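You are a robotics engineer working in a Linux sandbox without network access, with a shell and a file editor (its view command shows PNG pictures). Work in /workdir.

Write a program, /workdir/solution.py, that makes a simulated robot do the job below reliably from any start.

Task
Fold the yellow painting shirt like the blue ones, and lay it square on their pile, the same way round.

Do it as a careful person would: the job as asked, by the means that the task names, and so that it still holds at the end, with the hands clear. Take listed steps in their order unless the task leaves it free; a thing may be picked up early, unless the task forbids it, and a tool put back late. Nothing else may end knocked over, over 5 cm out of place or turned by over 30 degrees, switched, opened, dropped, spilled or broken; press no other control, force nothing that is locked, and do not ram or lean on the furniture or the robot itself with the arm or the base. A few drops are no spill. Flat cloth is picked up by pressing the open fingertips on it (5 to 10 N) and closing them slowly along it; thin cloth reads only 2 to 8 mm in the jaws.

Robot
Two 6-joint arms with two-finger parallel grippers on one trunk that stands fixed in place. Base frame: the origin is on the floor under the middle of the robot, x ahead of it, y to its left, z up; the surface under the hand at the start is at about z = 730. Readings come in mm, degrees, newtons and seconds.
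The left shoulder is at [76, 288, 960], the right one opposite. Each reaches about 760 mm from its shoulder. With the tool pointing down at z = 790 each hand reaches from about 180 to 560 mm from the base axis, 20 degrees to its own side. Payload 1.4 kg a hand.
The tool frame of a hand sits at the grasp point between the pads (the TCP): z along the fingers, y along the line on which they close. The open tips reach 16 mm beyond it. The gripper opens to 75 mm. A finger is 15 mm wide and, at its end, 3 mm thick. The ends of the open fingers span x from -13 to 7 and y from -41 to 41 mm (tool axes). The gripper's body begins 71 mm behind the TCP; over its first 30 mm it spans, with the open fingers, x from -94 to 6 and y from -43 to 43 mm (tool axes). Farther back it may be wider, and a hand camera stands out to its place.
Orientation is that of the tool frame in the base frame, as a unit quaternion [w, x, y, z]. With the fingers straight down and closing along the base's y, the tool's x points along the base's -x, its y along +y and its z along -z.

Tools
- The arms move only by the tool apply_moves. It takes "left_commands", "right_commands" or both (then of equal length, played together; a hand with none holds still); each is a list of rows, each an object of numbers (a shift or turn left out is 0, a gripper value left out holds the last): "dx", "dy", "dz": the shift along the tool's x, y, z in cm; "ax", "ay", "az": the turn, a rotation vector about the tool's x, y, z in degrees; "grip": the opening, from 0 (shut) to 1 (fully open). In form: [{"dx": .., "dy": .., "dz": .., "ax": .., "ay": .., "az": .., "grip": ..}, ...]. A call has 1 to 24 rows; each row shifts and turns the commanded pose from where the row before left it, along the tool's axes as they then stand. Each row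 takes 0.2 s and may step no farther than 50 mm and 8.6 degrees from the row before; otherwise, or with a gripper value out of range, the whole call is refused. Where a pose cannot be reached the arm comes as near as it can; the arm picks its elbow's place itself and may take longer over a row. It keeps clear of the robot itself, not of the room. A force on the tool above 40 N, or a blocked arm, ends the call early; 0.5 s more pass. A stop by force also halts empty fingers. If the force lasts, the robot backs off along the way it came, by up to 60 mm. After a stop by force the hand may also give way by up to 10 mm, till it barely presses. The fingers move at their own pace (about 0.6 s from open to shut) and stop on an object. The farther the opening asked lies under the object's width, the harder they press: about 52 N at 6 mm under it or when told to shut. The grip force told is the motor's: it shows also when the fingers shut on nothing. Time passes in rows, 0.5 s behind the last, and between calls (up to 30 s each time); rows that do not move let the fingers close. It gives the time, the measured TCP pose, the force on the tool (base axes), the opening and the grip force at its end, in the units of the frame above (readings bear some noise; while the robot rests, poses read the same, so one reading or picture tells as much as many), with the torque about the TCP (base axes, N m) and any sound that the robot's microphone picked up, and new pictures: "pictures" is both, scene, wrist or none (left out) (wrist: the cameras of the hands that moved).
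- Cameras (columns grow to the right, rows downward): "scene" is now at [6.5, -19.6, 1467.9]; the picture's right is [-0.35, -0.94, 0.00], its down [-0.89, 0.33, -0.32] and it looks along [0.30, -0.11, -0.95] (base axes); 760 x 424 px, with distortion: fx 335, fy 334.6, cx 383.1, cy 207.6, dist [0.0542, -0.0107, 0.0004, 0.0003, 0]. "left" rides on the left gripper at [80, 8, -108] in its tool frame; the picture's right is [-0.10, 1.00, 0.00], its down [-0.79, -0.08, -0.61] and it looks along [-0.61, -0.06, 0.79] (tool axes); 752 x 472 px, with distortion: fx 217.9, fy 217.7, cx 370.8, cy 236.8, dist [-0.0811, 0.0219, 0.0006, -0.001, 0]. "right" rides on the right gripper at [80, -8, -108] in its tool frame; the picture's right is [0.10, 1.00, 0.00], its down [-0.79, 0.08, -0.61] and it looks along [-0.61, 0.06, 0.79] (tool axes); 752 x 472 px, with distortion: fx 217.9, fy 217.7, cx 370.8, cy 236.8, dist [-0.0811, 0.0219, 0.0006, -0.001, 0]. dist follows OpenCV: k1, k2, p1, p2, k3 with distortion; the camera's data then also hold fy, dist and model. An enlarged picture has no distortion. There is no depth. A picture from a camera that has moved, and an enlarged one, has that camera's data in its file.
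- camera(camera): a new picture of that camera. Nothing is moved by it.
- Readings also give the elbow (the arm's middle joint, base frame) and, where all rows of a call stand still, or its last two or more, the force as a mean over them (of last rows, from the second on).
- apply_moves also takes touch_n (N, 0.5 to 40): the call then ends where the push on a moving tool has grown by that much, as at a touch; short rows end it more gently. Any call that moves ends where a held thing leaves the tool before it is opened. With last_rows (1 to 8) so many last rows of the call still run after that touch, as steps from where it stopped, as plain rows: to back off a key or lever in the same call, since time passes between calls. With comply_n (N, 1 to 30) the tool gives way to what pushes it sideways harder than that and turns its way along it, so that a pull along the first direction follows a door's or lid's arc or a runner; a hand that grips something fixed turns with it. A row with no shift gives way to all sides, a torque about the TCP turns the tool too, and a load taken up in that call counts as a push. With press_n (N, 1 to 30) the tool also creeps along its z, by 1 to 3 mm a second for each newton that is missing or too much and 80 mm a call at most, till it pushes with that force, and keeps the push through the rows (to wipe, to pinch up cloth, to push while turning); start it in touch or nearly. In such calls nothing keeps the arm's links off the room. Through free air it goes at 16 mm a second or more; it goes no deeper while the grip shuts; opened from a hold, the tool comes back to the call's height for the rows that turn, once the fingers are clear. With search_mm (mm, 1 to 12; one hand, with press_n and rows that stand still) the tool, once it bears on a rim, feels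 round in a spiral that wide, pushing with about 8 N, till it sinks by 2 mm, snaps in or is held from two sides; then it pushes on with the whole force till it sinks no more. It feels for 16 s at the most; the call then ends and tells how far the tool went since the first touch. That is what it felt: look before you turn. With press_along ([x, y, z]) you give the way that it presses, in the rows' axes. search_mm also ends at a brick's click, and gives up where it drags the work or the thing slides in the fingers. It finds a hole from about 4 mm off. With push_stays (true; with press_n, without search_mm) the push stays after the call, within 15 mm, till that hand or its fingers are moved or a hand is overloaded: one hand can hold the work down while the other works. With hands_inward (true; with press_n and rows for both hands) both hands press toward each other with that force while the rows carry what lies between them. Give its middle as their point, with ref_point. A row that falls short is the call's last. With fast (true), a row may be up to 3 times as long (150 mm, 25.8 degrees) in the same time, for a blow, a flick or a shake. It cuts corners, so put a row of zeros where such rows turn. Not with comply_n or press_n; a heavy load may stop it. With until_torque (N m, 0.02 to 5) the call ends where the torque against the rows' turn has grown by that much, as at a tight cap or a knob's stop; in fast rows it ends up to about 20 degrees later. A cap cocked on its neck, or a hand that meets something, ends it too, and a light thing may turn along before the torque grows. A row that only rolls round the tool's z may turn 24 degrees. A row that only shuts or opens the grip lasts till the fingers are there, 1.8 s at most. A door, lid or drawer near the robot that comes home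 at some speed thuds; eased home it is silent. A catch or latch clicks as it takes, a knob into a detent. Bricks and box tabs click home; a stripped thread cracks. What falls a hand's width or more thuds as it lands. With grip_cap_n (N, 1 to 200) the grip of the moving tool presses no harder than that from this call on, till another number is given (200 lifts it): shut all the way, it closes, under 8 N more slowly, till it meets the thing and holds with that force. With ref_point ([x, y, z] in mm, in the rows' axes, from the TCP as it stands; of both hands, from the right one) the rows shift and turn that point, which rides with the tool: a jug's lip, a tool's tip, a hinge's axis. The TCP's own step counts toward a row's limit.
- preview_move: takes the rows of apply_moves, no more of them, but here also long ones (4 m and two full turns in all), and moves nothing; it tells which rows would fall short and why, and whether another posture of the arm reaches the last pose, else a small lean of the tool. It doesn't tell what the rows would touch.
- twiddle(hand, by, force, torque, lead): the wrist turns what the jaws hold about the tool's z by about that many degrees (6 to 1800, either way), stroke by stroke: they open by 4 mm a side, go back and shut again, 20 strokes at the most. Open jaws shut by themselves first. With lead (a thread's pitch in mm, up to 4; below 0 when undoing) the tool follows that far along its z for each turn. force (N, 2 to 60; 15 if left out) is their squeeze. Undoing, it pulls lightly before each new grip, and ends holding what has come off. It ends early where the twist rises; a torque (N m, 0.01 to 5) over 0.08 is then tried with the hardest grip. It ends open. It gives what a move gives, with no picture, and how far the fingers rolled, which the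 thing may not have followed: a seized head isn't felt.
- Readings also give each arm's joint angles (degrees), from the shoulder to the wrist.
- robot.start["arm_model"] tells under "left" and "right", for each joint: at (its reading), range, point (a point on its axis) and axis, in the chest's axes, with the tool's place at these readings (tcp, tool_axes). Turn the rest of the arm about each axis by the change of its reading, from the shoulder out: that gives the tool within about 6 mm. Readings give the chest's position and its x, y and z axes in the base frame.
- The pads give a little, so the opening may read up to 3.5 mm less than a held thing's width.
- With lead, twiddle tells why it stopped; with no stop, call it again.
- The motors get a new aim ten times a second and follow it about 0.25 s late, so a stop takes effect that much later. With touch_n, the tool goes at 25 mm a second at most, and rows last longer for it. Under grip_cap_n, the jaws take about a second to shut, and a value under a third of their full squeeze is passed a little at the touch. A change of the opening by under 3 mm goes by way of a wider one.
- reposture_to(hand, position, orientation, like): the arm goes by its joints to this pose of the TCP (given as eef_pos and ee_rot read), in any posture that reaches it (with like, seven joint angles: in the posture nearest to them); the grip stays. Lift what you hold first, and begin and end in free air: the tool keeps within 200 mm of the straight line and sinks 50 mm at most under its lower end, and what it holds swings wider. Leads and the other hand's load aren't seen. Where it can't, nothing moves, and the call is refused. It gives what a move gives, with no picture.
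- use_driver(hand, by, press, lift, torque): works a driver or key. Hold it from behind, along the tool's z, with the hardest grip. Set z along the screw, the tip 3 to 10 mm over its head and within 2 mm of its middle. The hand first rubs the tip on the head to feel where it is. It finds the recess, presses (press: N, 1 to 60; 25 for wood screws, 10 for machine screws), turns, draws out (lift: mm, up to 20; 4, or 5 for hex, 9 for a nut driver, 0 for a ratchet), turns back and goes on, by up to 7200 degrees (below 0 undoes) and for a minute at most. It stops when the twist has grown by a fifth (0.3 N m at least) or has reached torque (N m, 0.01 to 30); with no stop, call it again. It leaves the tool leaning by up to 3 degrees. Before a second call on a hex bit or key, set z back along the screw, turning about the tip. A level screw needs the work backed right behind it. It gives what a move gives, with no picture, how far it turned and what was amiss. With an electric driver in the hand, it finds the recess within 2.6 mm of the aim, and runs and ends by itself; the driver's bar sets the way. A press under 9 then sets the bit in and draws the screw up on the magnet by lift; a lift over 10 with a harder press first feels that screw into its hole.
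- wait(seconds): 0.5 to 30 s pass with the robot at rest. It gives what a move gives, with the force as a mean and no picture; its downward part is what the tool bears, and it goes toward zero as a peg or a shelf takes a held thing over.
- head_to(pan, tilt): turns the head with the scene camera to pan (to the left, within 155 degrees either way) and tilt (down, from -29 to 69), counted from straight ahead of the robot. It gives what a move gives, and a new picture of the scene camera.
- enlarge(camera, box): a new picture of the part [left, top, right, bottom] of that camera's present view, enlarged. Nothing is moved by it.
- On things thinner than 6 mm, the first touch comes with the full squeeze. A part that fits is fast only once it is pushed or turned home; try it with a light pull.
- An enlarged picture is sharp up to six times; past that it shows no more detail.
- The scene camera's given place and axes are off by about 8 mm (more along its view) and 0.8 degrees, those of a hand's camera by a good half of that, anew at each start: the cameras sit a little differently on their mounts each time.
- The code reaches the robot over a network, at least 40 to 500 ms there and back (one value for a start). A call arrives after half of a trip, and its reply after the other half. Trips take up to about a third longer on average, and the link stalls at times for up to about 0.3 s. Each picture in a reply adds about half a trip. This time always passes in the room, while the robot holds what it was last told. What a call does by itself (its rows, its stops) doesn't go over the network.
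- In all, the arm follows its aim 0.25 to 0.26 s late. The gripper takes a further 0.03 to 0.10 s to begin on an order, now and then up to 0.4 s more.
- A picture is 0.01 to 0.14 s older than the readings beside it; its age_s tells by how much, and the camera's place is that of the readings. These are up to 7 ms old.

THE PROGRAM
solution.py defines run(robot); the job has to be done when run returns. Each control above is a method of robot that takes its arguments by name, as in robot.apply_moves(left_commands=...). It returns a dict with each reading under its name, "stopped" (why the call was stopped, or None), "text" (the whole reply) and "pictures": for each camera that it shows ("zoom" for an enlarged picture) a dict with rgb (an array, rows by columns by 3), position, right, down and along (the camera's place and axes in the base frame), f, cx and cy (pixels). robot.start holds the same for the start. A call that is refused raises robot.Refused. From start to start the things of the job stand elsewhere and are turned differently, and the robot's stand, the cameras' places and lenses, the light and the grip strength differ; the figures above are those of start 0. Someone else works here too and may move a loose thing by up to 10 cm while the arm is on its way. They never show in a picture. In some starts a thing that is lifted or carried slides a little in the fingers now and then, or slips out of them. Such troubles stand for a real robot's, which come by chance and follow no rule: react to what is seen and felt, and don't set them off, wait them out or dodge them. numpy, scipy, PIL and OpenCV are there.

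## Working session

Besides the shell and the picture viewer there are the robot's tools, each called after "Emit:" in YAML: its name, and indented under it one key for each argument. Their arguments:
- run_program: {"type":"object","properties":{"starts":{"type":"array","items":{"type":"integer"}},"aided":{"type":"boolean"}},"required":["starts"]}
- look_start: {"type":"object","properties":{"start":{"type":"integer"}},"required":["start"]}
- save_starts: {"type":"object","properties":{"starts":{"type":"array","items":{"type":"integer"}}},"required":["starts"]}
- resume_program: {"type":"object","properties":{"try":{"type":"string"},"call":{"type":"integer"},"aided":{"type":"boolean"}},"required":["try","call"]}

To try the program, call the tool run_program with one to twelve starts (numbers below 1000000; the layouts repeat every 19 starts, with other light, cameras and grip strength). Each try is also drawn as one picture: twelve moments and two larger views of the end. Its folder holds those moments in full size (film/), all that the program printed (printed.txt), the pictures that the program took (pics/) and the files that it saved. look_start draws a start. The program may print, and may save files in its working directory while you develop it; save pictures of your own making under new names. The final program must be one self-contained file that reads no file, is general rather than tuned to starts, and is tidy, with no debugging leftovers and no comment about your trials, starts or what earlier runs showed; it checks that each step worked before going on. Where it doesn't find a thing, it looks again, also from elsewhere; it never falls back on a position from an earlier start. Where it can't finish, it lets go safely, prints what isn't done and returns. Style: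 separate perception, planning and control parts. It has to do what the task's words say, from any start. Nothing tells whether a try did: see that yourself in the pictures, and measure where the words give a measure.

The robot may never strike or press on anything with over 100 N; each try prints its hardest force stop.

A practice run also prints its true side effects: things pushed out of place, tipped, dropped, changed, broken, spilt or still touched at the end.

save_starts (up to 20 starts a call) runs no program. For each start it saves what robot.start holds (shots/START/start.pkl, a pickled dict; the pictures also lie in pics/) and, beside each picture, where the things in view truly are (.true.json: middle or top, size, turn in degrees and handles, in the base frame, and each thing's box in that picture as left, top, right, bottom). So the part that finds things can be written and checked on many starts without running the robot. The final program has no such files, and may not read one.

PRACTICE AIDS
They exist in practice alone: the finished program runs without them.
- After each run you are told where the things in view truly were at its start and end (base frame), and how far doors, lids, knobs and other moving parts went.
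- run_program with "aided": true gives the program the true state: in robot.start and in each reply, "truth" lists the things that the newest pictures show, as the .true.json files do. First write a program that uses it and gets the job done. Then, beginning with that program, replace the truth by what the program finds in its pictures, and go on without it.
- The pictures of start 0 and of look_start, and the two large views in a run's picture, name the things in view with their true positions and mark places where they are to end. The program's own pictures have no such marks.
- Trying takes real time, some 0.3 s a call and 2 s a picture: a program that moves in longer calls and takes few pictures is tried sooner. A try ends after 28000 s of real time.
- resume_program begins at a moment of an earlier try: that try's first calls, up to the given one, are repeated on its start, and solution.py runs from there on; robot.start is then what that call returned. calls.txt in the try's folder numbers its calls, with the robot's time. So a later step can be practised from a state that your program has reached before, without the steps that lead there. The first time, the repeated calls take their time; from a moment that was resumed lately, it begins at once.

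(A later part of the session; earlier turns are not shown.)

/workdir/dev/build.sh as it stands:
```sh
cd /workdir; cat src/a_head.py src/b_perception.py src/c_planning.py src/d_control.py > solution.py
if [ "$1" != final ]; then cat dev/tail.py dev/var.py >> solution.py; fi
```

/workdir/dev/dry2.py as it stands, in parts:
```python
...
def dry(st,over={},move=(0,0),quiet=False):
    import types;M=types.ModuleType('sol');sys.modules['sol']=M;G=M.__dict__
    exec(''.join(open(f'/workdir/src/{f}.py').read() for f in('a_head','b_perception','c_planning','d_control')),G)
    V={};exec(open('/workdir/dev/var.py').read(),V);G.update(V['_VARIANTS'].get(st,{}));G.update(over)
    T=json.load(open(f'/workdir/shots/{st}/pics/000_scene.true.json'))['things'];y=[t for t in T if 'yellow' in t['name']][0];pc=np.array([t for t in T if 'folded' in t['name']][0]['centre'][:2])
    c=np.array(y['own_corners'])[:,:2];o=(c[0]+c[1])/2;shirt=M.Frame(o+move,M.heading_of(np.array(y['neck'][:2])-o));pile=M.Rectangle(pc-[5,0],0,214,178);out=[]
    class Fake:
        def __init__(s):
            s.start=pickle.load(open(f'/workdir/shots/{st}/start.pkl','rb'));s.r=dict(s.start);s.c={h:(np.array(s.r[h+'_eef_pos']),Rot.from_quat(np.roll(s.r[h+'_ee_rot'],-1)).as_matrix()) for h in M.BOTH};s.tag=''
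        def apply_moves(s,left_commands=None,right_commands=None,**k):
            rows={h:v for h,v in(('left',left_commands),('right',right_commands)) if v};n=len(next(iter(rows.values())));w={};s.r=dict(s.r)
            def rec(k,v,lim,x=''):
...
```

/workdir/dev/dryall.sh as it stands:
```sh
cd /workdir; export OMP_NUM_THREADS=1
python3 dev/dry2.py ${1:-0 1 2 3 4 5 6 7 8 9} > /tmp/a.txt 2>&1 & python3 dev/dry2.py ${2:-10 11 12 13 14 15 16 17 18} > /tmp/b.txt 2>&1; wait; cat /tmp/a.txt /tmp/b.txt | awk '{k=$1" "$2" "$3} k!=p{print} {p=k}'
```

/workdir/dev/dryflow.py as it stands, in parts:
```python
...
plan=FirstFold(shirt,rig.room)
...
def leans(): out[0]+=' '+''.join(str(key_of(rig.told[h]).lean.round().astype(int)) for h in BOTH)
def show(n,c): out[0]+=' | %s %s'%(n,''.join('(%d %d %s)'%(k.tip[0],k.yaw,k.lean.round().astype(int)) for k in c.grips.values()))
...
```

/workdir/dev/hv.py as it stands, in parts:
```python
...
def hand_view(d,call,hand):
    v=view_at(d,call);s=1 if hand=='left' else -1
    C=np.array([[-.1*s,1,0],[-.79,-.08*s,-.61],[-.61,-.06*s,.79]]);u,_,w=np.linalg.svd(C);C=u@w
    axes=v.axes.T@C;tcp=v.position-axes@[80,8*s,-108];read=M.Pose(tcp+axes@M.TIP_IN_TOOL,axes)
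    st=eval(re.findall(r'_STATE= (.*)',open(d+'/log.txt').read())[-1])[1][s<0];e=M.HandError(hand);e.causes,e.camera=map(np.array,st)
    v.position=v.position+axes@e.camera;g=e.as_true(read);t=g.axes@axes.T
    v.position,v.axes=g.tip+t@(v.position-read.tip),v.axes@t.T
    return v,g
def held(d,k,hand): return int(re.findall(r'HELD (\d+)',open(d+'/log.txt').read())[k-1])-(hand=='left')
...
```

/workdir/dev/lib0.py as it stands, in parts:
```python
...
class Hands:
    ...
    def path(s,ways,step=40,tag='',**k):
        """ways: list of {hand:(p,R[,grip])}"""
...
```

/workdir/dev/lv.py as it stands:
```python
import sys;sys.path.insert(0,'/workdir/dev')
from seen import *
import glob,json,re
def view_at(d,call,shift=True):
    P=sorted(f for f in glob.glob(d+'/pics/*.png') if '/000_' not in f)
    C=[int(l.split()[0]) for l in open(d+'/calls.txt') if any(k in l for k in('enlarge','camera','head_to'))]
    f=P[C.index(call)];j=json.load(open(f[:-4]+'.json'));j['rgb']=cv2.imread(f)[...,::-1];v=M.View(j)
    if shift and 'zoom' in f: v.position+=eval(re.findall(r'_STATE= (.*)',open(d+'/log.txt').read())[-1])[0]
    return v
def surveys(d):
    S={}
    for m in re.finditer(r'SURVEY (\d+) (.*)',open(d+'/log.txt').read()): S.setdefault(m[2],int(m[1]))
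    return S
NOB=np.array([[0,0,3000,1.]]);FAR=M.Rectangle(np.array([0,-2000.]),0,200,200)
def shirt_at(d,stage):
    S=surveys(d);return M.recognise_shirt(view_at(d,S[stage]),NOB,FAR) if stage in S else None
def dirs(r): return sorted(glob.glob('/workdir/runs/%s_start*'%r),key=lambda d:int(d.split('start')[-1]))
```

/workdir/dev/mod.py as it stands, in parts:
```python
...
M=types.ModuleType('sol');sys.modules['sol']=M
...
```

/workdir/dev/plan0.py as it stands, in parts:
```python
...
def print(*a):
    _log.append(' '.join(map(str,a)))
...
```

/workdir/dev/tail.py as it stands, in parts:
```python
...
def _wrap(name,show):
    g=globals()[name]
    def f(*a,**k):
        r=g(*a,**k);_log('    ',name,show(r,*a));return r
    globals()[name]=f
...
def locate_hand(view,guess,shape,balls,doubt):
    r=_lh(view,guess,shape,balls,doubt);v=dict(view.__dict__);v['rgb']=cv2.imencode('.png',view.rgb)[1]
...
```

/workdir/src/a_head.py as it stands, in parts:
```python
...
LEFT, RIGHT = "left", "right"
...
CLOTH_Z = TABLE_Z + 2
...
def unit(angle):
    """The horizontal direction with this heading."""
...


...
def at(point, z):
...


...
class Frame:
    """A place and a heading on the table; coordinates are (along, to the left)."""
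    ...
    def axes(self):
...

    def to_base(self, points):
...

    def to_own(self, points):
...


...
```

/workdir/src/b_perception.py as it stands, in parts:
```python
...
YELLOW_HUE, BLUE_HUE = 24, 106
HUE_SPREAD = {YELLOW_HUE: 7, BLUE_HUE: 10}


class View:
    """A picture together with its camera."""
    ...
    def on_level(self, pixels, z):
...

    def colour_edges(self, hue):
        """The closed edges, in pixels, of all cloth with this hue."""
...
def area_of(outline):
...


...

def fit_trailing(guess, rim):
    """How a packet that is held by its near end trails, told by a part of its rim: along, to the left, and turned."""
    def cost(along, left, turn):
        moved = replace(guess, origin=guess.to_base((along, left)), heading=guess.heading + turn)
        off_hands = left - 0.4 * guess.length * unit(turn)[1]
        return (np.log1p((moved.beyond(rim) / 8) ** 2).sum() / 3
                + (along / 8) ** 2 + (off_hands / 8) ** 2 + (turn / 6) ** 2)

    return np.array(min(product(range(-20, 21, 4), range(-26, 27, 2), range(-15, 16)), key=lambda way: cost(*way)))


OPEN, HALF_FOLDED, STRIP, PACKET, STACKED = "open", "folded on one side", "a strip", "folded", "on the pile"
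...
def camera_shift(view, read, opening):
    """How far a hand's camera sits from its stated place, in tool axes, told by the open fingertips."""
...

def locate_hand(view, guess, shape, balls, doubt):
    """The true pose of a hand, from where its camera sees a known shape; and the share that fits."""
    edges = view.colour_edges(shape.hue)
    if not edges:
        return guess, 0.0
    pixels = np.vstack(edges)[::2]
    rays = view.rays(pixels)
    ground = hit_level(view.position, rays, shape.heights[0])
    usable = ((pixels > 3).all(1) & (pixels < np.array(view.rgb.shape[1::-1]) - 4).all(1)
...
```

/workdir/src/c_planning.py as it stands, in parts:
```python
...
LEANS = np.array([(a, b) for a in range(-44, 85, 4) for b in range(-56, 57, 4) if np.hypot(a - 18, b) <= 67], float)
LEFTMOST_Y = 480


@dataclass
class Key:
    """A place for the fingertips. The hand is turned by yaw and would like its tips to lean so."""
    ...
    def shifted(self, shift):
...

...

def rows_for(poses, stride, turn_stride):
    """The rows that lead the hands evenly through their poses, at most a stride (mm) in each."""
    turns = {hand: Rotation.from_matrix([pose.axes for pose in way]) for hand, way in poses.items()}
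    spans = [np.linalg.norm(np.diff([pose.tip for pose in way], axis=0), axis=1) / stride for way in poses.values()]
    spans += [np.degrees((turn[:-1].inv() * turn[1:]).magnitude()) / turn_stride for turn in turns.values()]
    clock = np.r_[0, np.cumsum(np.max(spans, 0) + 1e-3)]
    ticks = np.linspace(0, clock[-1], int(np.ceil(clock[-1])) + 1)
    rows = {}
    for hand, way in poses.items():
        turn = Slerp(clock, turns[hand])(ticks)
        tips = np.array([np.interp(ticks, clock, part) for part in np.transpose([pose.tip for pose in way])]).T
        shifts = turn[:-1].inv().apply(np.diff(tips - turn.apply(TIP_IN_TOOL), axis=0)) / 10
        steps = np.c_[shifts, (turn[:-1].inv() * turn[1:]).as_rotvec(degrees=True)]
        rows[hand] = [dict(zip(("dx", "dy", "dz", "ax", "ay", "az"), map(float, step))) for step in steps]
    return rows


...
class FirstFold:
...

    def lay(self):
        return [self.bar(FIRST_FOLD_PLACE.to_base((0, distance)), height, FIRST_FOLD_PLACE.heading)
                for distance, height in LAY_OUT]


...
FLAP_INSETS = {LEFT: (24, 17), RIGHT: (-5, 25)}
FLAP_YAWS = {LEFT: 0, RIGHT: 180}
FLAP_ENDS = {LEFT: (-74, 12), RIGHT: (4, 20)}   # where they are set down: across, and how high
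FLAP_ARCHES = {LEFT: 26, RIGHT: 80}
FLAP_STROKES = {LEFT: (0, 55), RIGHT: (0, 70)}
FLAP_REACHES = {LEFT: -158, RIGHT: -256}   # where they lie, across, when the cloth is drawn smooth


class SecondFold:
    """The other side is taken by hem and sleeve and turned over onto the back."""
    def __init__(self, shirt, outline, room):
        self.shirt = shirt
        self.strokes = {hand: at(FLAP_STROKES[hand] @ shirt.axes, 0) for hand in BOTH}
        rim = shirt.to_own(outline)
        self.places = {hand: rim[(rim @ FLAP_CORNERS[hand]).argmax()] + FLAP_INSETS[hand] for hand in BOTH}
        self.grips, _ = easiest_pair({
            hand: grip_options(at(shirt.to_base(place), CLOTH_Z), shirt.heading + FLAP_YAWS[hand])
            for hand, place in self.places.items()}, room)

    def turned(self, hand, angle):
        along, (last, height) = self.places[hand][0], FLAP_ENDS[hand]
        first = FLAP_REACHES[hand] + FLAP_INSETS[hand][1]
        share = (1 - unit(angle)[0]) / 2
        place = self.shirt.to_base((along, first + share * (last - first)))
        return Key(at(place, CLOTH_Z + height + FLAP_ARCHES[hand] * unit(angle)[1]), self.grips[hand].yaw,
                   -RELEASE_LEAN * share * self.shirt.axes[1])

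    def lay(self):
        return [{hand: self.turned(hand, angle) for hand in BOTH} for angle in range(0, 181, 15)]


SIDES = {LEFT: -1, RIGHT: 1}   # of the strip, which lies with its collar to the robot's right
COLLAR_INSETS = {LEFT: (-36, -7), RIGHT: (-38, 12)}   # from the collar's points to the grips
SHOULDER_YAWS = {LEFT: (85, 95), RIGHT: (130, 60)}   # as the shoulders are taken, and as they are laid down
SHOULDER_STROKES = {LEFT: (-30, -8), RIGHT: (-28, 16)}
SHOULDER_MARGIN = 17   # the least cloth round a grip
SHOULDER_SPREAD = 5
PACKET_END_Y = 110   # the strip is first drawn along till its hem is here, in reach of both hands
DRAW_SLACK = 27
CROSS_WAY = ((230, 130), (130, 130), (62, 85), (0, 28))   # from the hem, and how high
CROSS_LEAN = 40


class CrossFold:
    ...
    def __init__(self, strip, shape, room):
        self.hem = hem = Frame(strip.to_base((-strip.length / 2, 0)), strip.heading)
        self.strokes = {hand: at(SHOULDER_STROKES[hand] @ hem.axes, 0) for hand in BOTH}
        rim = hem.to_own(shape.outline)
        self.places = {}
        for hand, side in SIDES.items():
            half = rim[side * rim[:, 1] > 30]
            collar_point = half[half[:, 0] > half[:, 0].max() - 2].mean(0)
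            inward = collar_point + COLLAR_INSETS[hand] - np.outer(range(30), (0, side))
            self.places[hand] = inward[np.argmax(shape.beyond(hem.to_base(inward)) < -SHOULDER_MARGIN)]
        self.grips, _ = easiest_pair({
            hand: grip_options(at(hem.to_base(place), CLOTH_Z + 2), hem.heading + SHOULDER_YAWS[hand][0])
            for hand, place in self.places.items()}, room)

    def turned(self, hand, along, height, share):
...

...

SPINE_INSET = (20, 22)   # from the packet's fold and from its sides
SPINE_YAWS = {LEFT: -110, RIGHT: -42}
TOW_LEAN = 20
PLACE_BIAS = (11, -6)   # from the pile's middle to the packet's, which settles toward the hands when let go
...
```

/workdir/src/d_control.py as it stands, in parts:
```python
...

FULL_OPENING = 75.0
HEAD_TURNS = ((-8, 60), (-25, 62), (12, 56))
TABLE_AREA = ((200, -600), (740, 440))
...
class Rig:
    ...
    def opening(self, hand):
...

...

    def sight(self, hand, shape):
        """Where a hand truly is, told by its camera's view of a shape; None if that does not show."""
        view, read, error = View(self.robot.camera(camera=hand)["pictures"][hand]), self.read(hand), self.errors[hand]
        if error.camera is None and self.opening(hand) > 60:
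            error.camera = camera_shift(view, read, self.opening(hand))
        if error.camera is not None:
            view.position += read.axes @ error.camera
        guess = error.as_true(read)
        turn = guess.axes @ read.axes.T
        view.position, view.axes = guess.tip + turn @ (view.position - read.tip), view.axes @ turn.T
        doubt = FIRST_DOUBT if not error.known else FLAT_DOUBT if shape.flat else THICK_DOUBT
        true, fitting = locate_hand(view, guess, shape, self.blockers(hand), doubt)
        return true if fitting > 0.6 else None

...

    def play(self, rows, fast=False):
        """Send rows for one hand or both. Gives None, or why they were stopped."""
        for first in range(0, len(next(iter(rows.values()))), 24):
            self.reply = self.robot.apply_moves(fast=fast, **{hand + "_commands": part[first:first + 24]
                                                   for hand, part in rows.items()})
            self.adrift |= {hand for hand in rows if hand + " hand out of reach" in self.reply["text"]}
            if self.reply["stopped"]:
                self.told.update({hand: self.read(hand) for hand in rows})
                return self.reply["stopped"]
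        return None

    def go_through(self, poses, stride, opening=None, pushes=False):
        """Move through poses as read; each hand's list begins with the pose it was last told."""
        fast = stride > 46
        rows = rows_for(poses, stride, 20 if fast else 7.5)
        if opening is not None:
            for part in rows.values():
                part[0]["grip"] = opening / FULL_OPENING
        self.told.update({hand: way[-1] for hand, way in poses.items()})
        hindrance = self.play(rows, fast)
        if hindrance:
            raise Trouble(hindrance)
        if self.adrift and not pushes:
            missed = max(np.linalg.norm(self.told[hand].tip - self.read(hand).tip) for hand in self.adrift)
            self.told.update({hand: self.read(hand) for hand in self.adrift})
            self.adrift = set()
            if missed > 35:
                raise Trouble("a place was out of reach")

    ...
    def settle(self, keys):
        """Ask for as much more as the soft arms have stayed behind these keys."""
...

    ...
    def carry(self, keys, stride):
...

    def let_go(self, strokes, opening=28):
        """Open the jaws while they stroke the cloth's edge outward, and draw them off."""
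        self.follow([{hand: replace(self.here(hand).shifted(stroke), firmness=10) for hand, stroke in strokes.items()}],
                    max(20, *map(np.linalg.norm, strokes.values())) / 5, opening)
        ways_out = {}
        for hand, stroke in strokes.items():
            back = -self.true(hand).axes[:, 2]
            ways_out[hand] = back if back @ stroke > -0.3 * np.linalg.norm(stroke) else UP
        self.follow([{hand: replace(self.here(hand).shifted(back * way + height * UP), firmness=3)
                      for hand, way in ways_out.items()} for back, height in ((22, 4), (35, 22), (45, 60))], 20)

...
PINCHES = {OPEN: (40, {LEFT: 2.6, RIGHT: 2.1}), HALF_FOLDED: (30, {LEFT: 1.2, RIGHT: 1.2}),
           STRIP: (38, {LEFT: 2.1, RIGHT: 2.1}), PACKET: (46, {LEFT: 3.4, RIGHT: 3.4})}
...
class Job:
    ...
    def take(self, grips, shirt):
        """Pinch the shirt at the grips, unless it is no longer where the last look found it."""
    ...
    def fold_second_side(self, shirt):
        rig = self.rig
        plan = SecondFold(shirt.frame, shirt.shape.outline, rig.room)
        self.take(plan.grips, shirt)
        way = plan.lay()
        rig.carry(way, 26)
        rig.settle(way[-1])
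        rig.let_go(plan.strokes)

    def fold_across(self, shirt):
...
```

```bash
cd /workdir && rm -rf src_P3 && cp -r src src_P3 && cat > dev/ed.py <<'E'
def ed(f,*pairs):
    f='/workdir/src/'+{'a':'a_head','b':'b_perception','c':'c_planning','d':'d_control'}[f]+'.py';s=open(f).read()
    for a,b in zip(pairs[::2],pairs[1::2]):
        assert s.count(a)==1,(s.count(a),a);s=s.replace(a,b)
    open(f,'w').write(s)
def between(f,a,b,new):
    f='/workdir/src/'+{'a':'a_head','b':'b_perception','c':'c_planning','d':'d_control'}[f]+'.py';s=open(f).read()
    assert s.count(a)==1,(s.count(a),a);i=s.index(a);j=s.index(b,i) if b else len(s);open(f,'w').write(s[:i]+new+s[j:])
E
cat > /tmp/e.py <<'E'
import sys;sys.path.insert(0,'/workdir/dev')
from ed import *
ed('b','''def fit_trailing(''','''def side_edges(rim, first, last):
    """Where a strip of cloth ends on either side, along this stretch; from its rim, in its own frame."""
    rim = rim[abs(rim[:, 1]) < 160]
    cuts = [rim[abs(rim[:, 0] - along) < 4, 1] for along in np.linspace(first, last, 7)]
    ends = [(cut.min(), cut.max()) for cut in cuts if len(cut)]
    return np.median(ends, 0) if len(ends) > 3 else None


def hem_edges(view, hem):
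    """The side edges of the yellow shirt next to its hem, or None if they do not show."""
    edges = [edge for edge in view.colour_edges(YELLOW_HUE) if area_of(edge) > 150]
    return side_edges(hem.to_own(view.on_level(np.vstack(edges), CLOTH_Z + 4)), *HEM_STRETCH) if edges else None


def fit_trailing(''','''HUE_SPREAD = {YELLOW_HUE: 7, BLUE_HUE: 10}
''','''HUE_SPREAD = {YELLOW_HUE: 7, BLUE_HUE: 10}
HEM_STRETCH = (12, 42)   # where, from the hem, its width is taken
''')
between('d','    def sight(self','        doubt = FIRST','''    def look_from(self, hand):
        """A picture from a hand's camera, with that camera where it is thought truly to be."""
        view, read, error = View(self.robot.camera(camera=hand)["pictures"][hand]), self.read(hand), self.errors[hand]
        if error.camera is None and self.opening(hand) > 60:
            error.camera = camera_shift(view, read, self.opening(hand))
        if error.camera is not None:
            view.position += read.axes @ error.camera
        true = self.true(hand)
        turn = true.axes @ read.axes.T
        view.position, view.axes = true.tip + turn @ (view.position - read.tip), view.axes @ turn.T
        return view

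    def sight(self, hand, shape):
        """Where a hand truly is, told by its camera's view of a shape; None if that does not show."""
''')
ed('d','FIRST_DOUBT if not error.known','FIRST_DOUBT if not self.errors[hand].known','locate_hand(view, guess, shape','locate_hand(self.look_from(hand), self.true(hand), shape',
'''        plan = SecondFold(shirt.frame, shirt.shape.outline, rig.room)
        self.take(plan.grips, shirt)
        way = plan.lay()
        rig.carry(way, 26)
        rig.settle(way[-1])
''','''        plan = SecondFold(shirt.frame, shirt.shape.outline, rig.room)
        self.take(plan.grips, shirt)
        rig.carry(plan.lay(), 26)
        last = plan.drawn_to_width(rig.true(LEFT).tip, hem_edges(rig.look_from(LEFT), shirt.frame))
        rig.carry([last], 12)
        rig.settle(last)
''','''        way = plan.lay()
        rig.carry(way, 26)
''','''        rig.carry(plan.draw(), 26)
        way = plan.lay(hem_edges(rig.look_from(LEFT), plan.drawn_hem))
        rig.carry(way, 26)
''','''    def let_go(self, strokes, opening=28):''','''    def let_go(self, strokes):''','/ 5, opening)','/ 5, RELEASE_OPENING)','FULL_OPENING = 75.0\n','FULL_OPENING, RELEASE_OPENING = 75.0, 28.0\n',
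'''            self.reply = self.robot.apply_moves(fast=fast, **{hand + "_commands": part[first:first + 24]
                                                   for hand, part in rows.items()})
''','''            commands = {hand + "_commands": part[first:first + 24] for hand, part in rows.items()}
            self.reply = self.robot.apply_moves(**commands)
''','rows, fast=False):','rows):','''        fast = stride > 46
        rows = rows_for(poses, stride, 20 if fast else 7.5)
''','''        rows = rows_for(poses, stride)
''','self.play(rows, fast)','self.play(rows)')
ed('c','def rows_for(poses, stride, turn_stride):','def rows_for(poses, stride):','/ turn_stride for','/ TURN_STRIDE for','LEFTMOST_Y = 480\n','LEFTMOST_Y = 480\nTURN_STRIDE = 7.5   # the most that a row turns\n',
'FLAP_YAWS = {LEFT: 0, RIGHT: 180}','FLAP_YAWS = {LEFT: (0, 0), RIGHT: (180, 135)}   # as they are taken, and as they are set down',
'LEFT: (-74, 12), RIGHT: (4, 20)','LEFT: (-90, 12), RIGHT: (4, 20)',
'''when the cloth is drawn smooth
''','''when the cloth is drawn smooth
HEM_WIDTH = 174
''','''        return Key(at(place, CLOTH_Z + height + FLAP_ARCHES[hand] * unit(angle)[1]), self.grips[hand].yaw,
''','''        yaw = self.grips[hand].yaw + share * (FLAP_YAWS[hand][1] - FLAP_YAWS[hand][0])
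        return Key(at(place, CLOTH_Z + height + FLAP_ARCHES[hand] * unit(angle)[1]), yaw,
''','shirt.heading + FLAP_YAWS[hand])','shirt.heading + FLAP_YAWS[hand][0])',
'''for angle in range(0, 181, 15)]
''','''for angle in range(0, 181, 15)]

    def drawn_to_width(self, left_tip, edges):
        """Where the hands end so that the hem, now seen with these edges, gets its width."""
        last, across = self.lay()[-1], at(self.shirt.axes[1], 0)
        too_wide = 8 if edges is None else np.clip(np.ptp(edges) - HEM_WIDTH, 0, 28)
        last[LEFT] = last[LEFT].shifted(((left_tip - last[LEFT].tip) @ across + 2 * too_wide) * across)
        return last
''','{LEFT: (-36, -7), RIGHT: (-38, 12)}','{LEFT: (-36, 1), RIGHT: (-36, 17)}','RIGHT: (130, 60)}','RIGHT: (125, 75)}','{LEFT: (-30, -8), RIGHT: (-28, 16)}','{LEFT: (-45, -10), RIGHT: (-44, 24)}',
'SHOULDER_MARGIN = 17   # the least cloth round a grip','SHOULDER_MARGINS = {LEFT: 22, RIGHT: 17}   # the least cloth round a grip','< -SHOULDER_MARGIN)','< -SHOULDER_MARGINS[hand])',
'''CROSS_WAY = ((230, 130), (130, 130), (62, 85), (0, 28))   # from the hem, and how high
CROSS_LEAN = 40
''','''# The way over: from the hem, how high, and the share of the hands' turn. The hem is sighted after the second.
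CROSS_WAY = ((230, 130, 0.3), (120, 124, 0.7), (62, 85, 1), (-6, 28, 1))
CROSS_LEAN = 40
CROSS_BIAS = -6   # across, from the lower half to the upper, which shifts back as the packet is towed
''','''        rim = hem.to_own(shape.outline)
        self.places = {}
''','''        self.drawn = max(0, hem.origin[1] - PACKET_END_Y)
        self.drawn_hem = Frame(hem.to_base((self.drawn, 0)), hem.heading)
        self.rim = rim = hem.to_own(shape.outline)
        self.places = {}
''')
between('c','''    def lay(self):
        drawn = max''','\n\nSPINE_INSET','''    def over(self, along, height, share):
        """Both hands on the way over, so that the collar stays square to the strip."""
        middle = np.mean([place[0] for place in self.places.values()])
        return {hand: self.turned(hand, self.drawn + along + middle - place[0], height, share)
                for hand, place in self.places.items()}

    def draw(self):
        along = [{hand: self.turned(hand, place[0] + farther, height, 0) for hand, place in self.places.items()}
                 for farther, height in ((0, 45), (self.drawn - DRAW_SLACK, 110))]
        return along + [self.over(*place) for place in CROSS_WAY[:2]]

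    def lay(self, edges):
        """The rest of the way, to the middle of the hem, which is now seen with these edges."""
        hem, chest = side_edges(self.rim, *HEM_STRETCH), side_edges(self.rim, 300, 370)
        swerved = 0 if edges is None else np.clip(edges[0] - hem[0], -30, 30)
        shift = at((hem.mean() + swerved - chest.mean() + CROSS_BIAS) * self.hem.axes[1], 0)
        return [{hand: key.shifted(shift) for hand, key in self.over(*place).items()} for place in CROSS_WAY[2:]]
''')
E
python3 /tmp/e.py && cat >> dev/tail.py <<'E'
_wrap('side_edges',lambda r,*a:r)
E
cat > dev/var.py <<'E'
_A={}
_P=dict(PINCHES);_P[HALF_FOLDED]=(38,{LEFT:1.2,RIGHT:1.2})
_B=dict(PINCHES=_P,FLAP_INSETS={LEFT:(24,20),RIGHT:(-5,29)},FLAP_ENDS={LEFT:(-94,12),RIGHT:(-4,20)})
_C=dict(_B,FLAP_YAWS={LEFT:(0,0),RIGHT:(180,180)})
_VARIANTS={i:(_A,_B,_C)[i%3] for i in range(19)}
E
sh dev/build.sh; cat dev/mod.py; cat dev/dry2.py | head -60; cat > dev/t3.py <<'E'
from hv import *
for d in dirs(sys.argv[1]):
    h=shirt_at(d,M.HALF_FOLDED);s=shirt_at(d,M.STRIP);v,g=hand_view(d,held(d,2,'left'),'left')
    a=M.hem_edges(v,h.frame);b=M.side_edges(h.frame.to_own(s.shape.outline),12,42);print(d[-5:],a,np.ptp(a).round(),b,np.ptp(b).round(),[np.ptp(M.side_edges(h.frame.to_own(s.shape.outline),k,k+50)).round().item() for k in (100,190,310)])
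E
python3 dev/t3.py 024
```

```text
import sys,types,json,pickle,glob,numpy as np
M=types.ModuleType('sol');sys.modules['sol']=M
exec(''.join(open(f'/workdir/src/{f}.py').read() for f in('a_head','b_perception','c_planning','d_control')),M.__dict__)
np.set_printoptions(precision=0,suppress=True,linewidth=200)
def lay(st):
    T=json.load(open(f'/workdir/shots/{st}/pics/000_scene.true.json'))['things']
    return [t for t in T if 'yellow' in t['name']][0],[t for t in T if 'folded' in t['name']]
# offline check of the motions: fake robot, fake perception
import sys,pickle,json,numpy as np,time
from scipy.spatial.transform import Rotation as Rot
np.set_printoptions(precision=0,suppress=True,linewidth=200)
def dry(st,over={},move=(0,0),quiet=False):
    import types;M=types.ModuleType('sol');sys.modules['sol']=M;G=M.__dict__
    exec(''.join(open(f'/workdir/src/{f}.py').read() for f in('a_head','b_perception','c_planning','d_control')),G)
    V={};exec(open('/workdir/dev/var.py').read(),V);G.update(V['_VARIANTS'].get(st,{}));G.update(over)
    T=json.load(open(f'/workdir/shots/{st}/pics/000_scene.true.json'))['things'];y=[t for t in T if 'yellow' in t['name']][0];pc=np.array([t for t in T if 'folded' in t['name']][0]['centre'][:2])
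    c=np.array(y['own_corners'])[:,:2];o=(c[0]+c[1])/2;shirt=M.Frame(o+move,M.heading_of(np.array(y['neck'][:2])-o));pile=M.Rectangle(pc-[5,0],0,214,178);out=[]
    class Fake:
        def __init__(s):
            s.start=pickle.load(open(f'/workdir/shots/{st}/start.pkl','rb'));s.r=dict(s.start);s.c={h:(np.array(s.r[h+'_eef_pos']),Rot.from_quat(np.roll(s.r[h+'_ee_rot'],-1)).as_matrix()) for h in M.BOTH};s.tag=''
        def apply_moves(s,left_commands=None,right_commands=None,**k):
            rows={h:v for h,v in(('left',left_commands),('right',right_commands)) if v};n=len(next(iter(rows.values())));w={};s.r=dict(s.r)
            def rec(k,v,lim,x=''):
                if v<lim and (k not in w or v<w[k][0]): w[k]=(v,x)
            for i in range(n):
                S={}
                for h in s.c:
                    p,R=s.c[h]
                    if h in rows:
                        r=rows[h][i];d=np.array([r.get(a,0)*10 for a in('dx','dy','dz')]);a=[r.get(a,0) for a in('ax','ay','az')];assert np.linalg.norm(d)<50*(1+2*k.get("fast",0)) and np.linalg.norm(a)<8.6*(1+2*k.get("fast",0))
                        p=p+R@d;R=R@Rot.from_rotvec(a,degrees=True).as_matrix();s.c[h]=(p,R)
                        if 'grip' in r: s.r[h+'_width']=max(r['grip']*75,5)
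                    tip=p+R@M.TIP_IN_TOOL;low=tip[2]<728
                    if not low: s.r[h+'_eef_pos']=p;s.r[h+'_ee_rot']=np.roll(Rot.from_matrix(R).as_quat(),1)
                    A=M.Postures(h,tip,R);B=S[h]=A.balls[0];x=(tip,M.key_of(M.Pose(tip,R)).lean)
                    rec('ik'+h[0],A.margin[0],5,x);rec('slab'+h[0],(np.linalg.norm(B-np.clip(B,*M.PLATE),axis=1)-M.RADII).min(),15,x);rec('tab'+h[0],(B[:,2]-M.RADII).min()-730+50*low,10,x)
                    rec('wall'+h[0],382+pc[0]-max((B[:,0]+M.RADII).max(),tip[0]+12),12,x);rec('door'+h[0],500-(B[:,1]+M.RADII).max(),10,x)
                rec('arms',(np.linalg.norm(S['left'][:,None]-S['right'],axis=2)-M.RADII-M.RADII[:,None]).min(),22,x)
            s.r['t']+=n*.2+.7
            if w: out.append('   !! %s '%s.tag+' '.join('%s %.0f %s%s'%(k,v[0],*v[1]) for k,v in w.items()))
            return s.r
    f=Fake();rig=M.Rig(f);rig.room.pile=pile;t0=time.time()
    exec(open('/workdir/dev/dryflow.py').read(),dict(G,f=f,rig=rig,shirt=shirt,pile=pile,out=out,ALL=st in(3,8,6)))
    print('== %d t%.0f cpu%.0f'%(st,f.r['t'],time.time()-t0),'\n'.join(out))
if __name__=='__main__':
    for st in sys.argv[1:] or range(19): dry(int(st))
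art69 [-114.8   71.6] 186.0 [-111.8   73.5] 185.0 [183.0, 180.0, 177.0]
art70 [-104.5   76.8] 181.0 [-96.7  78.5] 175.0 [177.0, 178.0, 177.0]
art81 [-99.1  77.2] 176.0 [-101.3   74. ] 175.0 [179.0, 182.0, 184.0]
art82 [-125.1   76. ] 201.0 [-116.6   72.7] 189.0 [184.0, 179.0, 174.0]
art85 [-120.9   77.9] 199.0 [-112.3   73.4] 186.0 [182.0, 178.0, 176.0]
art90 [-100.    68.7] 169.0 [-91.6  69.8] 161.0 [162.0, 166.0, 172.0]
art93 [-98.9  73.2] 172.0 [-98.   68.9] 167.0 [172.0, 173.0, 174.0]
art94 [-114.4   79. ] 193.0 [-114.7   72.7] 187.0 [188.0, 181.0, 175.0]
art95 [-121.3   79.8] 201.0 [-112.6   77.7] 190.0 [181.0, 180.0, 178.0]
art96 [-105.1   73.9] 179.0 [-104.5   69.3] 174.0 [182.0, 178.0, 172.0]
art98 [-109.8   75.4] 185.0 [-105.9   73.8] 180.0 [180.0, 182.0, 175.0]
art99 [-105.    75.2] 180.0 [-105.1   74.2] 179.0 [181.0, 180.0, 174.0]
```

```bash
cd /workdir && sed -i 's/^HEM_WIDTH = 174/HEM_WIDTH = 178/' src/c_planning.py && cat dev/dryflow.py
```

```text
rig.sight=lambda *a:True
plan=FirstFold(shirt,rig.room)
out.append('A%d %s'%(plan.cost,[int(round(k.yaw-shirt.heading)) for k in plan.grips.values()]))
def take(g): rig.travel({h:k.raised(HOVER) for h,k in g.items()},40);rig.shut(rig.touch(g,40),40,7)
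def leans(): out[0]+=' '+''.join(str(key_of(rig.told[h]).lean.round().astype(int)) for h in BOTH)
def show(n,c): out[0]+=' | %s %s'%(n,''.join('(%d %d %s)'%(k.tip[0],k.yaw,k.lean.round().astype(int)) for k in c.grips.values()))
import os;H=os.environ.get('H','1234')
f.tag='park';rig.park()
if '1' in H:
    f.tag='look';rig.travel({hand: Key(at((350, shirt.origin[1] / 2 + y), 880), 0) for hand, y in zip(BOTH, (110, -110))})
    f.tag='take1';take(plan.grips)
    f.tag='lift';rig.carry(plan.lift(),34);f.tag='out';rig.carry(plan.lay(),26);leans()
    f.tag='letgo1';rig.let_go(plan.strokes);f.tag='park1';rig.park()
half=Frame(FIRST_FOLD_PLACE.to_base((-212,-93)),FIRST_FOLD_PLACE.heading)
for n,c in ((2,SecondFold(half,half.to_base(HALF_FOLDED_CUT*.98),rig.room)),(3,CrossFold(Rectangle(half.to_base((212,0)),half.heading,424,182),Shape(24,(732,),[half.to_base([(0,90),(410,90),(440,56),(440,-56),(410,-90),(0,-90)])]),rig.room))):
    if str(n) in H: show('',c);f.tag='take%d'%n;take(c.grips);f.tag='lay%d'%n;rig.carry(c.lay(),26);leans();f.tag='letgo%d'%n;rig.let_go(c.strokes);f.tag='park%d'%n;rig.park()
if '4' in H:
    c=Tow(Rectangle(np.array([508.,25]),88,205,182),rig.room);show('T',c)
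    f.tag='take4';take(c.grips);f.tag='tow';rig.carry(c.toward(pile),22);leans();f.tag='last';rig.carry([c.hands(c.goal(pile),END_HEIGHT)],8);leans()
    f.tag='letgo4';rig.let_go({h:at((-10,0),0) for h in BOTH});f.tag='park4';rig.park()
```

```bash
cd /workdir && python3 - <<'E'
s=open('dev/dryflow.py').read()
s=s.replace("rig.carry(c.lay(),26);leans()","rig.carry(c.lay() if n==2 else c.draw(),26);leans();rig.carry([c.drawn_to_width(rig.true(LEFT).tip,None)] if n==2 else c.lay(None),26);leans()")
open('dev/dryflow.py','w').write(s)
s=open('dev/dry2.py').read().replace("V={};exec","V=dict(G);exec");open('dev/dry2.py','w').write(s)
E
H=23 sh dev/dryall.sh "0 1" "2 5"; sh dev/build.sh
```

```text
== 0 t52 cpu16 A718 [32, 0] |  (370 -97 [0 0])(248 83 [0 0]) [-23   3][-2 18] [-19   2][-2 18] |  (426 -20 [ 38 -14])(529 36 [19 14]) [ 42 -55][33  1] [ 23 -57][45 10]
== 1 t52 cpu18 A816 [24, 16] |  (373 -97 [0 0])(252 83 [0 0]) [-23   3][-1  9] [-19   2][-1  9] |  (426 -20 [ 38 -14])(529 36 [19 14]) [ 42 -55][33  1] [ 23 -57][45 10]
== 2 t52 cpu19 A281 [8, 8] |  (373 -97 [0 0])(252 83 [0 0]) [-23   3][-9 18] [-19   2][-9 18] |  (426 -20 [ 38 -14])(529 36 [19 14]) [ 42 -55][33  1] [ 23 -57][45 10]
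== 5 t53 cpu18 A3508 [32, 24] |  (373 -97 [0 0])(252 83 [0 0]) [-23   3][-9 18] [-19   2][-9 18] |  (426 -20 [ 38 -14])(529 36 [19 14]) [ 42 -55][33  1] [ 23 -57][45 10]
```

Emit:
run_program:
  starts: [100,101,102,103,104,105,106,107,108,109,110,111]
  aided: true

```text
start 100: the program ran to its end; ended at 155 s after 87 calls; force stops 0; side effects: none; picture: runs/025_start100/film.png
truly, at the start (base frame, mm): yellow painting shirt middle [488.0, 107.0, 732.0], its own corners (two of the hem, then the upper outer ends) [[242.0, 251.0, 732.0], [274.0, -80.0, 732.0], [626.0, -133.0, 733.0], [578.0, 369.0, 733.0]], the middle of its top edge [690.0, 127.0, 732.0], 100% lying open; folded painting shirt middle [408.0, -383.0, 761.0], turned -89.0 degrees; folded painting shirt middle [406.0, -380.0, 740.0], turned -91.0 degrees
truly, at the end (base frame, mm): yellow painting shirt middle [396.0, -389.0, 784.0], its own corners (two of the hem, then the upper outer ends) [[493.0, -339.0, 782.0], [489.0, -401.0, 784.0], [438.0, -351.0, 799.0], [373.0, -357.0, 779.0]], the middle of its top edge [506.0, -401.0, 779.0], 29% lying open; folded painting shirt middle [408.0, -383.0, 761.0], turned -89.0 degrees; folded painting shirt middle [406.0, -380.0, 740.0], turned -91.0 degrees
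truly, parts that move: door lever turns from 0 (shut) to 40 (open) degrees: -0 at the start, -0 to -0 on the way, -0 at the end
Done: the shirt lies folded on the pile.

start 101: the program ran to its end; ended at 153 s after 87 calls; force stops 0; side effects: none; picture: runs/025_start101/film.png
truly, at the start (base frame, mm): yellow painting shirt middle [428.0, -54.0, 732.0], its own corners (two of the hem, then the upper outer ends) [[220.0, 141.0, 732.0], [177.0, -189.0, 732.0], [509.0, -319.0, 733.0], [574.0, 181.0, 733.0]], the middle of its top edge [629.0, -80.0, 732.0], 100% lying open; folded painting shirt middle [308.0, -483.0, 761.0], turned -89.0 degrees; folded painting shirt middle [306.0, -480.0, 740.0], turned -91.0 degrees
truly, at the end (base frame, mm): yellow painting shirt middle [299.0, -482.0, 784.0], its own corners (two of the hem, then the upper outer ends) [[406.0, -432.0, 782.0], [402.0, -510.0, 782.0], [338.0, -450.0, 789.0], [306.0, -454.0, 777.0]], the middle of its top edge [396.0, -482.0, 778.0], 28% lying open; folded painting shirt middle [308.0, -483.0, 761.0], turned -89.0 degrees; folded painting shirt middle [306.0, -480.0, 740.0], turned -91.0 degrees
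truly, parts that move: door lever turns from 0 (shut) to 40 (open) degrees: -0 at the start, -0 to -0 on the way, -0 at the end
Done: the shirt lies folded on the pile.

start 102: the program ran to its end; ended at 169 s after 89 calls; force stops 0; side effects: none; picture: runs/025_start102/film.png
truly, at the start (base frame, mm): yellow painting shirt middle [420.0, 84.0, 732.0], its own corners (two of the hem, then the upper outer ends) [[179.0, 237.0, 732.0], [199.0, -96.0, 732.0], [549.0, -161.0, 733.0], [520.0, 343.0, 733.0]], the middle of its top edge [623.0, 96.0, 732.0], 100% lying open; folded painting shirt middle [358.0, -383.0, 761.0], turned -89.0 degrees; folded painting shirt middle [356.0, -380.0, 740.0], turned -91.0 degrees
truly, at the end (base frame, mm): yellow painting shirt middle [329.0, -392.0, 784.0], its own corners (two of the hem, then the upper outer ends) [[414.0, -344.0, 779.0], [405.0, -386.0, 778.0], [373.0, -338.0, 791.0], [353.0, -432.0, 780.0]], the middle of its top edge [442.0, -385.0, 773.0], 26% lying open; folded painting shirt middle [358.0, -383.0, 761.0], turned -89.0 degrees; folded painting shirt middle [356.0, -380.0, 740.0], turned -91.0 degrees
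truly, parts that move: door lever turns from 0 (shut) to 40 (open) degrees: -0 at the start, -0 to -0 on the way, -0 at the end
Done: the shirt lies folded on the pile.

start 103: the program ran to its end; ended at 159 s after 87 calls; force stops 0; side effects: none; picture: runs/025_start103/film.png
truly, at the start (base frame, mm): yellow painting shirt middle [461.0, 57.0, 732.0], its own corners (two of the hem, then the upper outer ends) [[225.0, 217.0, 732.0], [235.0, -116.0, 732.0], [583.0, -192.0, 733.0], [568.0, 312.0, 733.0]], the middle of its top edge [664.0, 63.0, 732.0], 100% lying open; folded painting shirt middle [358.0, -383.0, 761.0], turned -89.0 degrees; folded painting shirt middle [356.0, -380.0, 740.0], turned -91.0 degrees
truly, at the end (base frame, mm): yellow painting shirt middle [346.0, -386.0, 783.0], its own corners (two of the hem, then the upper outer ends) [[438.0, -341.0, 781.0], [440.0, -387.0, 783.0], [391.0, -350.0, 795.0], [332.0, -330.0, 780.0]], the middle of its top edge [456.0, -389.0, 776.0], 28% lying open; folded painting shirt middle [358.0, -383.0, 761.0], turned -89.0 degrees; folded painting shirt middle [356.0, -380.0, 740.0], turned -91.0 degrees
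truly, parts that move: door lever turns from 0 (shut) to 40 (open) degrees: -0 at the start, -0 to -0 on the way, -0 at the end
Done: the shirt lies folded on the pile.

start 104: the program ran to its end; ended at 161 s after 93 calls; force stops 0; side effects: none; picture: runs/025_start104/film.png
truly, at the start (base frame, mm): yellow painting shirt middle [418.0, 93.0, 732.0], its own corners (two of the hem, then the upper outer ends) [[198.0, 274.0, 732.0], [177.0, -58.0, 732.0], [517.0, -166.0, 733.0], [548.0, 338.0, 733.0]], the middle of its top edge [621.0, 81.0, 732.0], 100% lying open; folded painting shirt middle [308.0, -383.0, 761.0], turned -89.0 degrees; folded painting shirt middle [306.0, -380.0, 740.0], turned -91.0 degrees
truly, at the end (base frame, mm): yellow painting shirt middle [294.0, -381.0, 784.0], its own corners (two of the hem, then the upper outer ends) [[376.0, -316.0, 782.0], [380.0, -392.0, 781.0], [338.0, -335.0, 796.0], [281.0, -361.0, 781.0]], the middle of its top edge [408.0, -371.0, 773.0], 28% lying open; folded painting shirt middle [308.0, -383.0, 761.0], turned -89.0 degrees; folded painting shirt middle [306.0, -380.0, 740.0], turned -91.0 degrees
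truly, parts that move: door lever turns from 0 (shut) to 40 (open) degrees: -0 at the start, -0 to -0 on the way, -0 at the end
Done: the shirt lies folded on the pile.

start 105: the program ran to its end; ended at 159 s after 94 calls; force stops 0; side effects: none; picture: runs/025_start105/film.png
truly, at the start (base frame, mm): yellow painting shirt middle [447.0, 97.0, 732.0], its own corners (two of the hem, then the upper outer ends) [[247.0, 300.0, 732.0], [191.0, -29.0, 732.0], [518.0, -171.0, 733.0], [602.0, 327.0, 733.0]], the middle of its top edge [647.0, 63.0, 732.0], 100% lying open; folded painting shirt middle [358.0, -333.0, 761.0], turned -89.0 degrees; folded painting shirt middle [356.0, -330.0, 740.0], turned -91.0 degrees
truly, at the end (base frame, mm): yellow painting shirt middle [344.0, -339.0, 784.0], its own corners (two of the hem, then the upper outer ends) [[434.0, -293.0, 780.0], [428.0, -361.0, 786.0], [392.0, -294.0, 787.0], [351.0, -323.0, 780.0]], the middle of its top edge [455.0, -341.0, 773.0], 27% lying open; folded painting shirt middle [358.0, -333.0, 761.0], turned -89.0 degrees; folded painting shirt middle [356.0, -330.0, 740.0], turned -91.0 degrees
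truly, parts that move: door lever turns from 0 (shut) to 40 (open) degrees: -0 at the start, -0 to -0 on the way, -0 at the end
Done: the shirt lies folded on the pile.

start 106: the program ran to its end; ended at 152 s after 86 calls; force stops 0; side effects: none; picture: runs/025_start106/film.png
truly, at the start (base frame, mm): yellow painting shirt middle [443.0, 35.0, 732.0], its own corners (two of the hem, then the upper outer ends) [[226.0, 220.0, 732.0], [199.0, -112.0, 732.0], [537.0, -225.0, 733.0], [578.0, 278.0, 733.0]], the middle of its top edge [645.0, 19.0, 732.0], 100% lying open; folded painting shirt middle [358.0, -383.0, 761.0], turned -89.0 degrees; folded painting shirt middle [356.0, -380.0, 740.0], turned -91.0 degrees
truly, at the end (base frame, mm): yellow painting shirt middle [344.0, -382.0, 784.0], its own corners (two of the hem, then the upper outer ends) [[437.0, -343.0, 781.0], [440.0, -393.0, 781.0], [386.0, -333.0, 793.0], [322.0, -317.0, 780.0]], the middle of its top edge [454.0, -393.0, 777.0], 27% lying open; folded painting shirt middle [358.0, -383.0, 761.0], turned -89.0 degrees; folded painting shirt middle [356.0, -380.0, 740.0], turned -91.0 degrees
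truly, parts that move: door lever turns from 0 (shut) to 40 (open) degrees: -0 at the start, -0 to -0 on the way, -0 at the end
Done: the shirt lies folded on the pile.

start 107: the program ran to its end; ended at 155 s after 87 calls; force stops 0; side effects: none; picture: runs/025_start107/film.png
truly, at the start (base frame, mm): yellow painting shirt middle [443.0, -54.0, 732.0], its own corners (two of the hem, then the upper outer ends) [[187.0, 71.0, 732.0], [243.0, -257.0, 732.0], [599.0, -283.0, 733.0], [513.0, 214.0, 733.0]], the middle of its top edge [643.0, -20.0, 732.0], 100% lying open; folded painting shirt middle [358.0, -483.0, 761.0], turned -89.0 degrees; folded painting shirt middle [356.0, -480.0, 740.0], turned -91.0 degrees
truly, at the end (base frame, mm): yellow painting shirt middle [351.0, -485.0, 784.0], its own corners (two of the hem, then the upper outer ends) [[450.0, -444.0, 782.0], [449.0, -494.0, 784.0], [394.0, -446.0, 799.0], [345.0, -443.0, 781.0]], the middle of its top edge [449.0, -495.0, 787.0], 26% lying open; door lever middle [39.0, 501.0, 1021.0], turned to -0.0 degrees (shut 0.0, open 40.0); folded painting shirt middle [358.0, -483.0, 761.0], turned -89.0 degrees; folded painting shirt middle [356.0, -480.0, 740.0], turned -91.0 degrees
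truly, parts that move: door lever turns from 0 (shut) to 40 (open) degrees: -0 at the start, -0 to -0 on the way, -0 at the end
Done: the shirt lies folded on the pile.

start 108: the program ran to its end; ended at 157 s after 88 calls; force stops 0; side effects: none; picture: runs/025_start108/film.png
truly, at the start (base frame, mm): yellow painting shirt middle [414.0, 172.0, 732.0], its own corners (two of the hem, then the upper outer ends) [[190.0, 347.0, 732.0], [176.0, 15.0, 732.0], [519.0, -85.0, 733.0], [539.0, 419.0, 733.0]], the middle of its top edge [617.0, 163.0, 732.0], 100% lying open; folded painting shirt middle [308.0, -333.0, 761.0], turned -89.0 degrees; folded painting shirt middle [306.0, -330.0, 740.0], turned -91.0 degrees
truly, at the end (base frame, mm): yellow painting shirt middle [292.0, -339.0, 784.0], its own corners (two of the hem, then the upper outer ends) [[380.0, -298.0, 781.0], [376.0, -344.0, 783.0], [338.0, -290.0, 789.0], [317.0, -342.0, 779.0]], the middle of its top edge [403.0, -329.0, 773.0], 27% lying open; folded painting shirt middle [308.0, -333.0, 761.0], turned -89.0 degrees; folded painting shirt middle [306.0, -330.0, 740.0], turned -91.0 degrees
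truly, parts that move: door lever turns from 0 (shut) to 40 (open) degrees: -0 at the start, -0 to -0 on the way, -0 at the end
Done: the shirt lies folded on the pile.

start 109: the program ran to its end; ended at 163 s after 87 calls; force stops 0; side effects: none; picture: runs/025_start109/film.png
truly, at the start (base frame, mm): yellow painting shirt middle [470.0, 62.0, 732.0], its own corners (two of the hem, then the upper outer ends) [[217.0, 193.0, 732.0], [265.0, -136.0, 732.0], [620.0, -171.0, 733.0], [547.0, 328.0, 733.0]], the middle of its top edge [671.0, 91.0, 732.0], 100% lying open; folded painting shirt middle [358.0, -383.0, 761.0], turned -89.0 degrees; folded painting shirt middle [356.0, -380.0, 740.0], turned -91.0 degrees
truly, at the end (base frame, mm): yellow painting shirt middle [343.0, -387.0, 784.0], its own corners (two of the hem, then the upper outer ends) [[442.0, -345.0, 782.0], [437.0, -406.0, 787.0], [393.0, -349.0, 791.0], [335.0, -425.0, 780.0]], the middle of its top edge [449.0, -371.0, 785.0], 26% lying open; folded painting shirt middle [358.0, -383.0, 761.0], turned -89.0 degrees; folded painting shirt middle [356.0, -380.0, 740.0], turned -91.0 degrees
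truly, parts that move: door lever turns from 0 (shut) to 40 (open) degrees: -0 at the start, -0 to -0 on the way, -0 at the end
Done: the shirt lies folded on the pile.

start 110: the program ran to its end; ended at 165 s after 88 calls; force stops 0; side effects: none; picture: runs/025_start110/film.png
truly, at the start (base frame, mm): yellow painting shirt middle [409.0, 33.0, 732.0], its own corners (two of the hem, then the upper outer ends) [[184.0, 208.0, 732.0], [171.0, -125.0, 732.0], [514.0, -224.0, 733.0], [534.0, 280.0, 733.0]], the middle of its top edge [612.0, 25.0, 732.0], 100% lying open; folded painting shirt middle [358.0, -433.0, 761.0], turned -89.0 degrees; folded painting shirt middle [356.0, -430.0, 740.0], turned -91.0 degrees
truly, at the end (base frame, mm): yellow painting shirt middle [347.0, -436.0, 784.0], its own corners (two of the hem, then the upper outer ends) [[445.0, -377.0, 786.0], [426.0, -469.0, 783.0], [398.0, -395.0, 790.0], [363.0, -435.0, 777.0]], the middle of its top edge [460.0, -444.0, 773.0], 28% lying open; folded painting shirt middle [358.0, -433.0, 761.0], turned -89.0 degrees; folded painting shirt middle [356.0, -430.0, 740.0], turned -91.0 degrees
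truly, parts that move: door lever turns from 0 (shut) to 40 (open) degrees: -0 at the start, -0 to -0 on the way, -0 at the end
Done: the shirt lies folded on the pile.

start 111: the program ran to its end; ended at 200 s after 94 calls; force stops 0; side effects: none; picture: runs/025_start111/film.png
truly, at the start (base frame, mm): yellow painting shirt middle [502.0, 52.0, 732.0], its own corners (two of the hem, then the upper outer ends) [[302.0, 255.0, 732.0], [246.0, -73.0, 732.0], [572.0, -216.0, 732.0], [658.0, 281.0, 733.0]], the middle of its top edge [702.0, 17.0, 732.0], 100% lying open; folded painting shirt middle [408.0, -383.0, 761.0], turned -89.0 degrees; folded painting shirt middle [406.0, -380.0, 740.0], turned -91.0 degrees
truly, at the end (base frame, mm): yellow painting shirt middle [401.0, -388.0, 784.0], its own corners (two of the hem, then the upper outer ends) [[487.0, -365.0, 782.0], [479.0, -432.0, 783.0], [453.0, -347.0, 796.0], [399.0, -323.0, 781.0]], the middle of its top edge [518.0, -393.0, 773.0], 28% lying open; folded painting shirt middle [408.0, -383.0, 761.0], turned -89.0 degrees; folded painting shirt middle [406.0, -380.0, 740.0], turned -91.0 degrees
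Done: the shirt lies folded on the pile.
```

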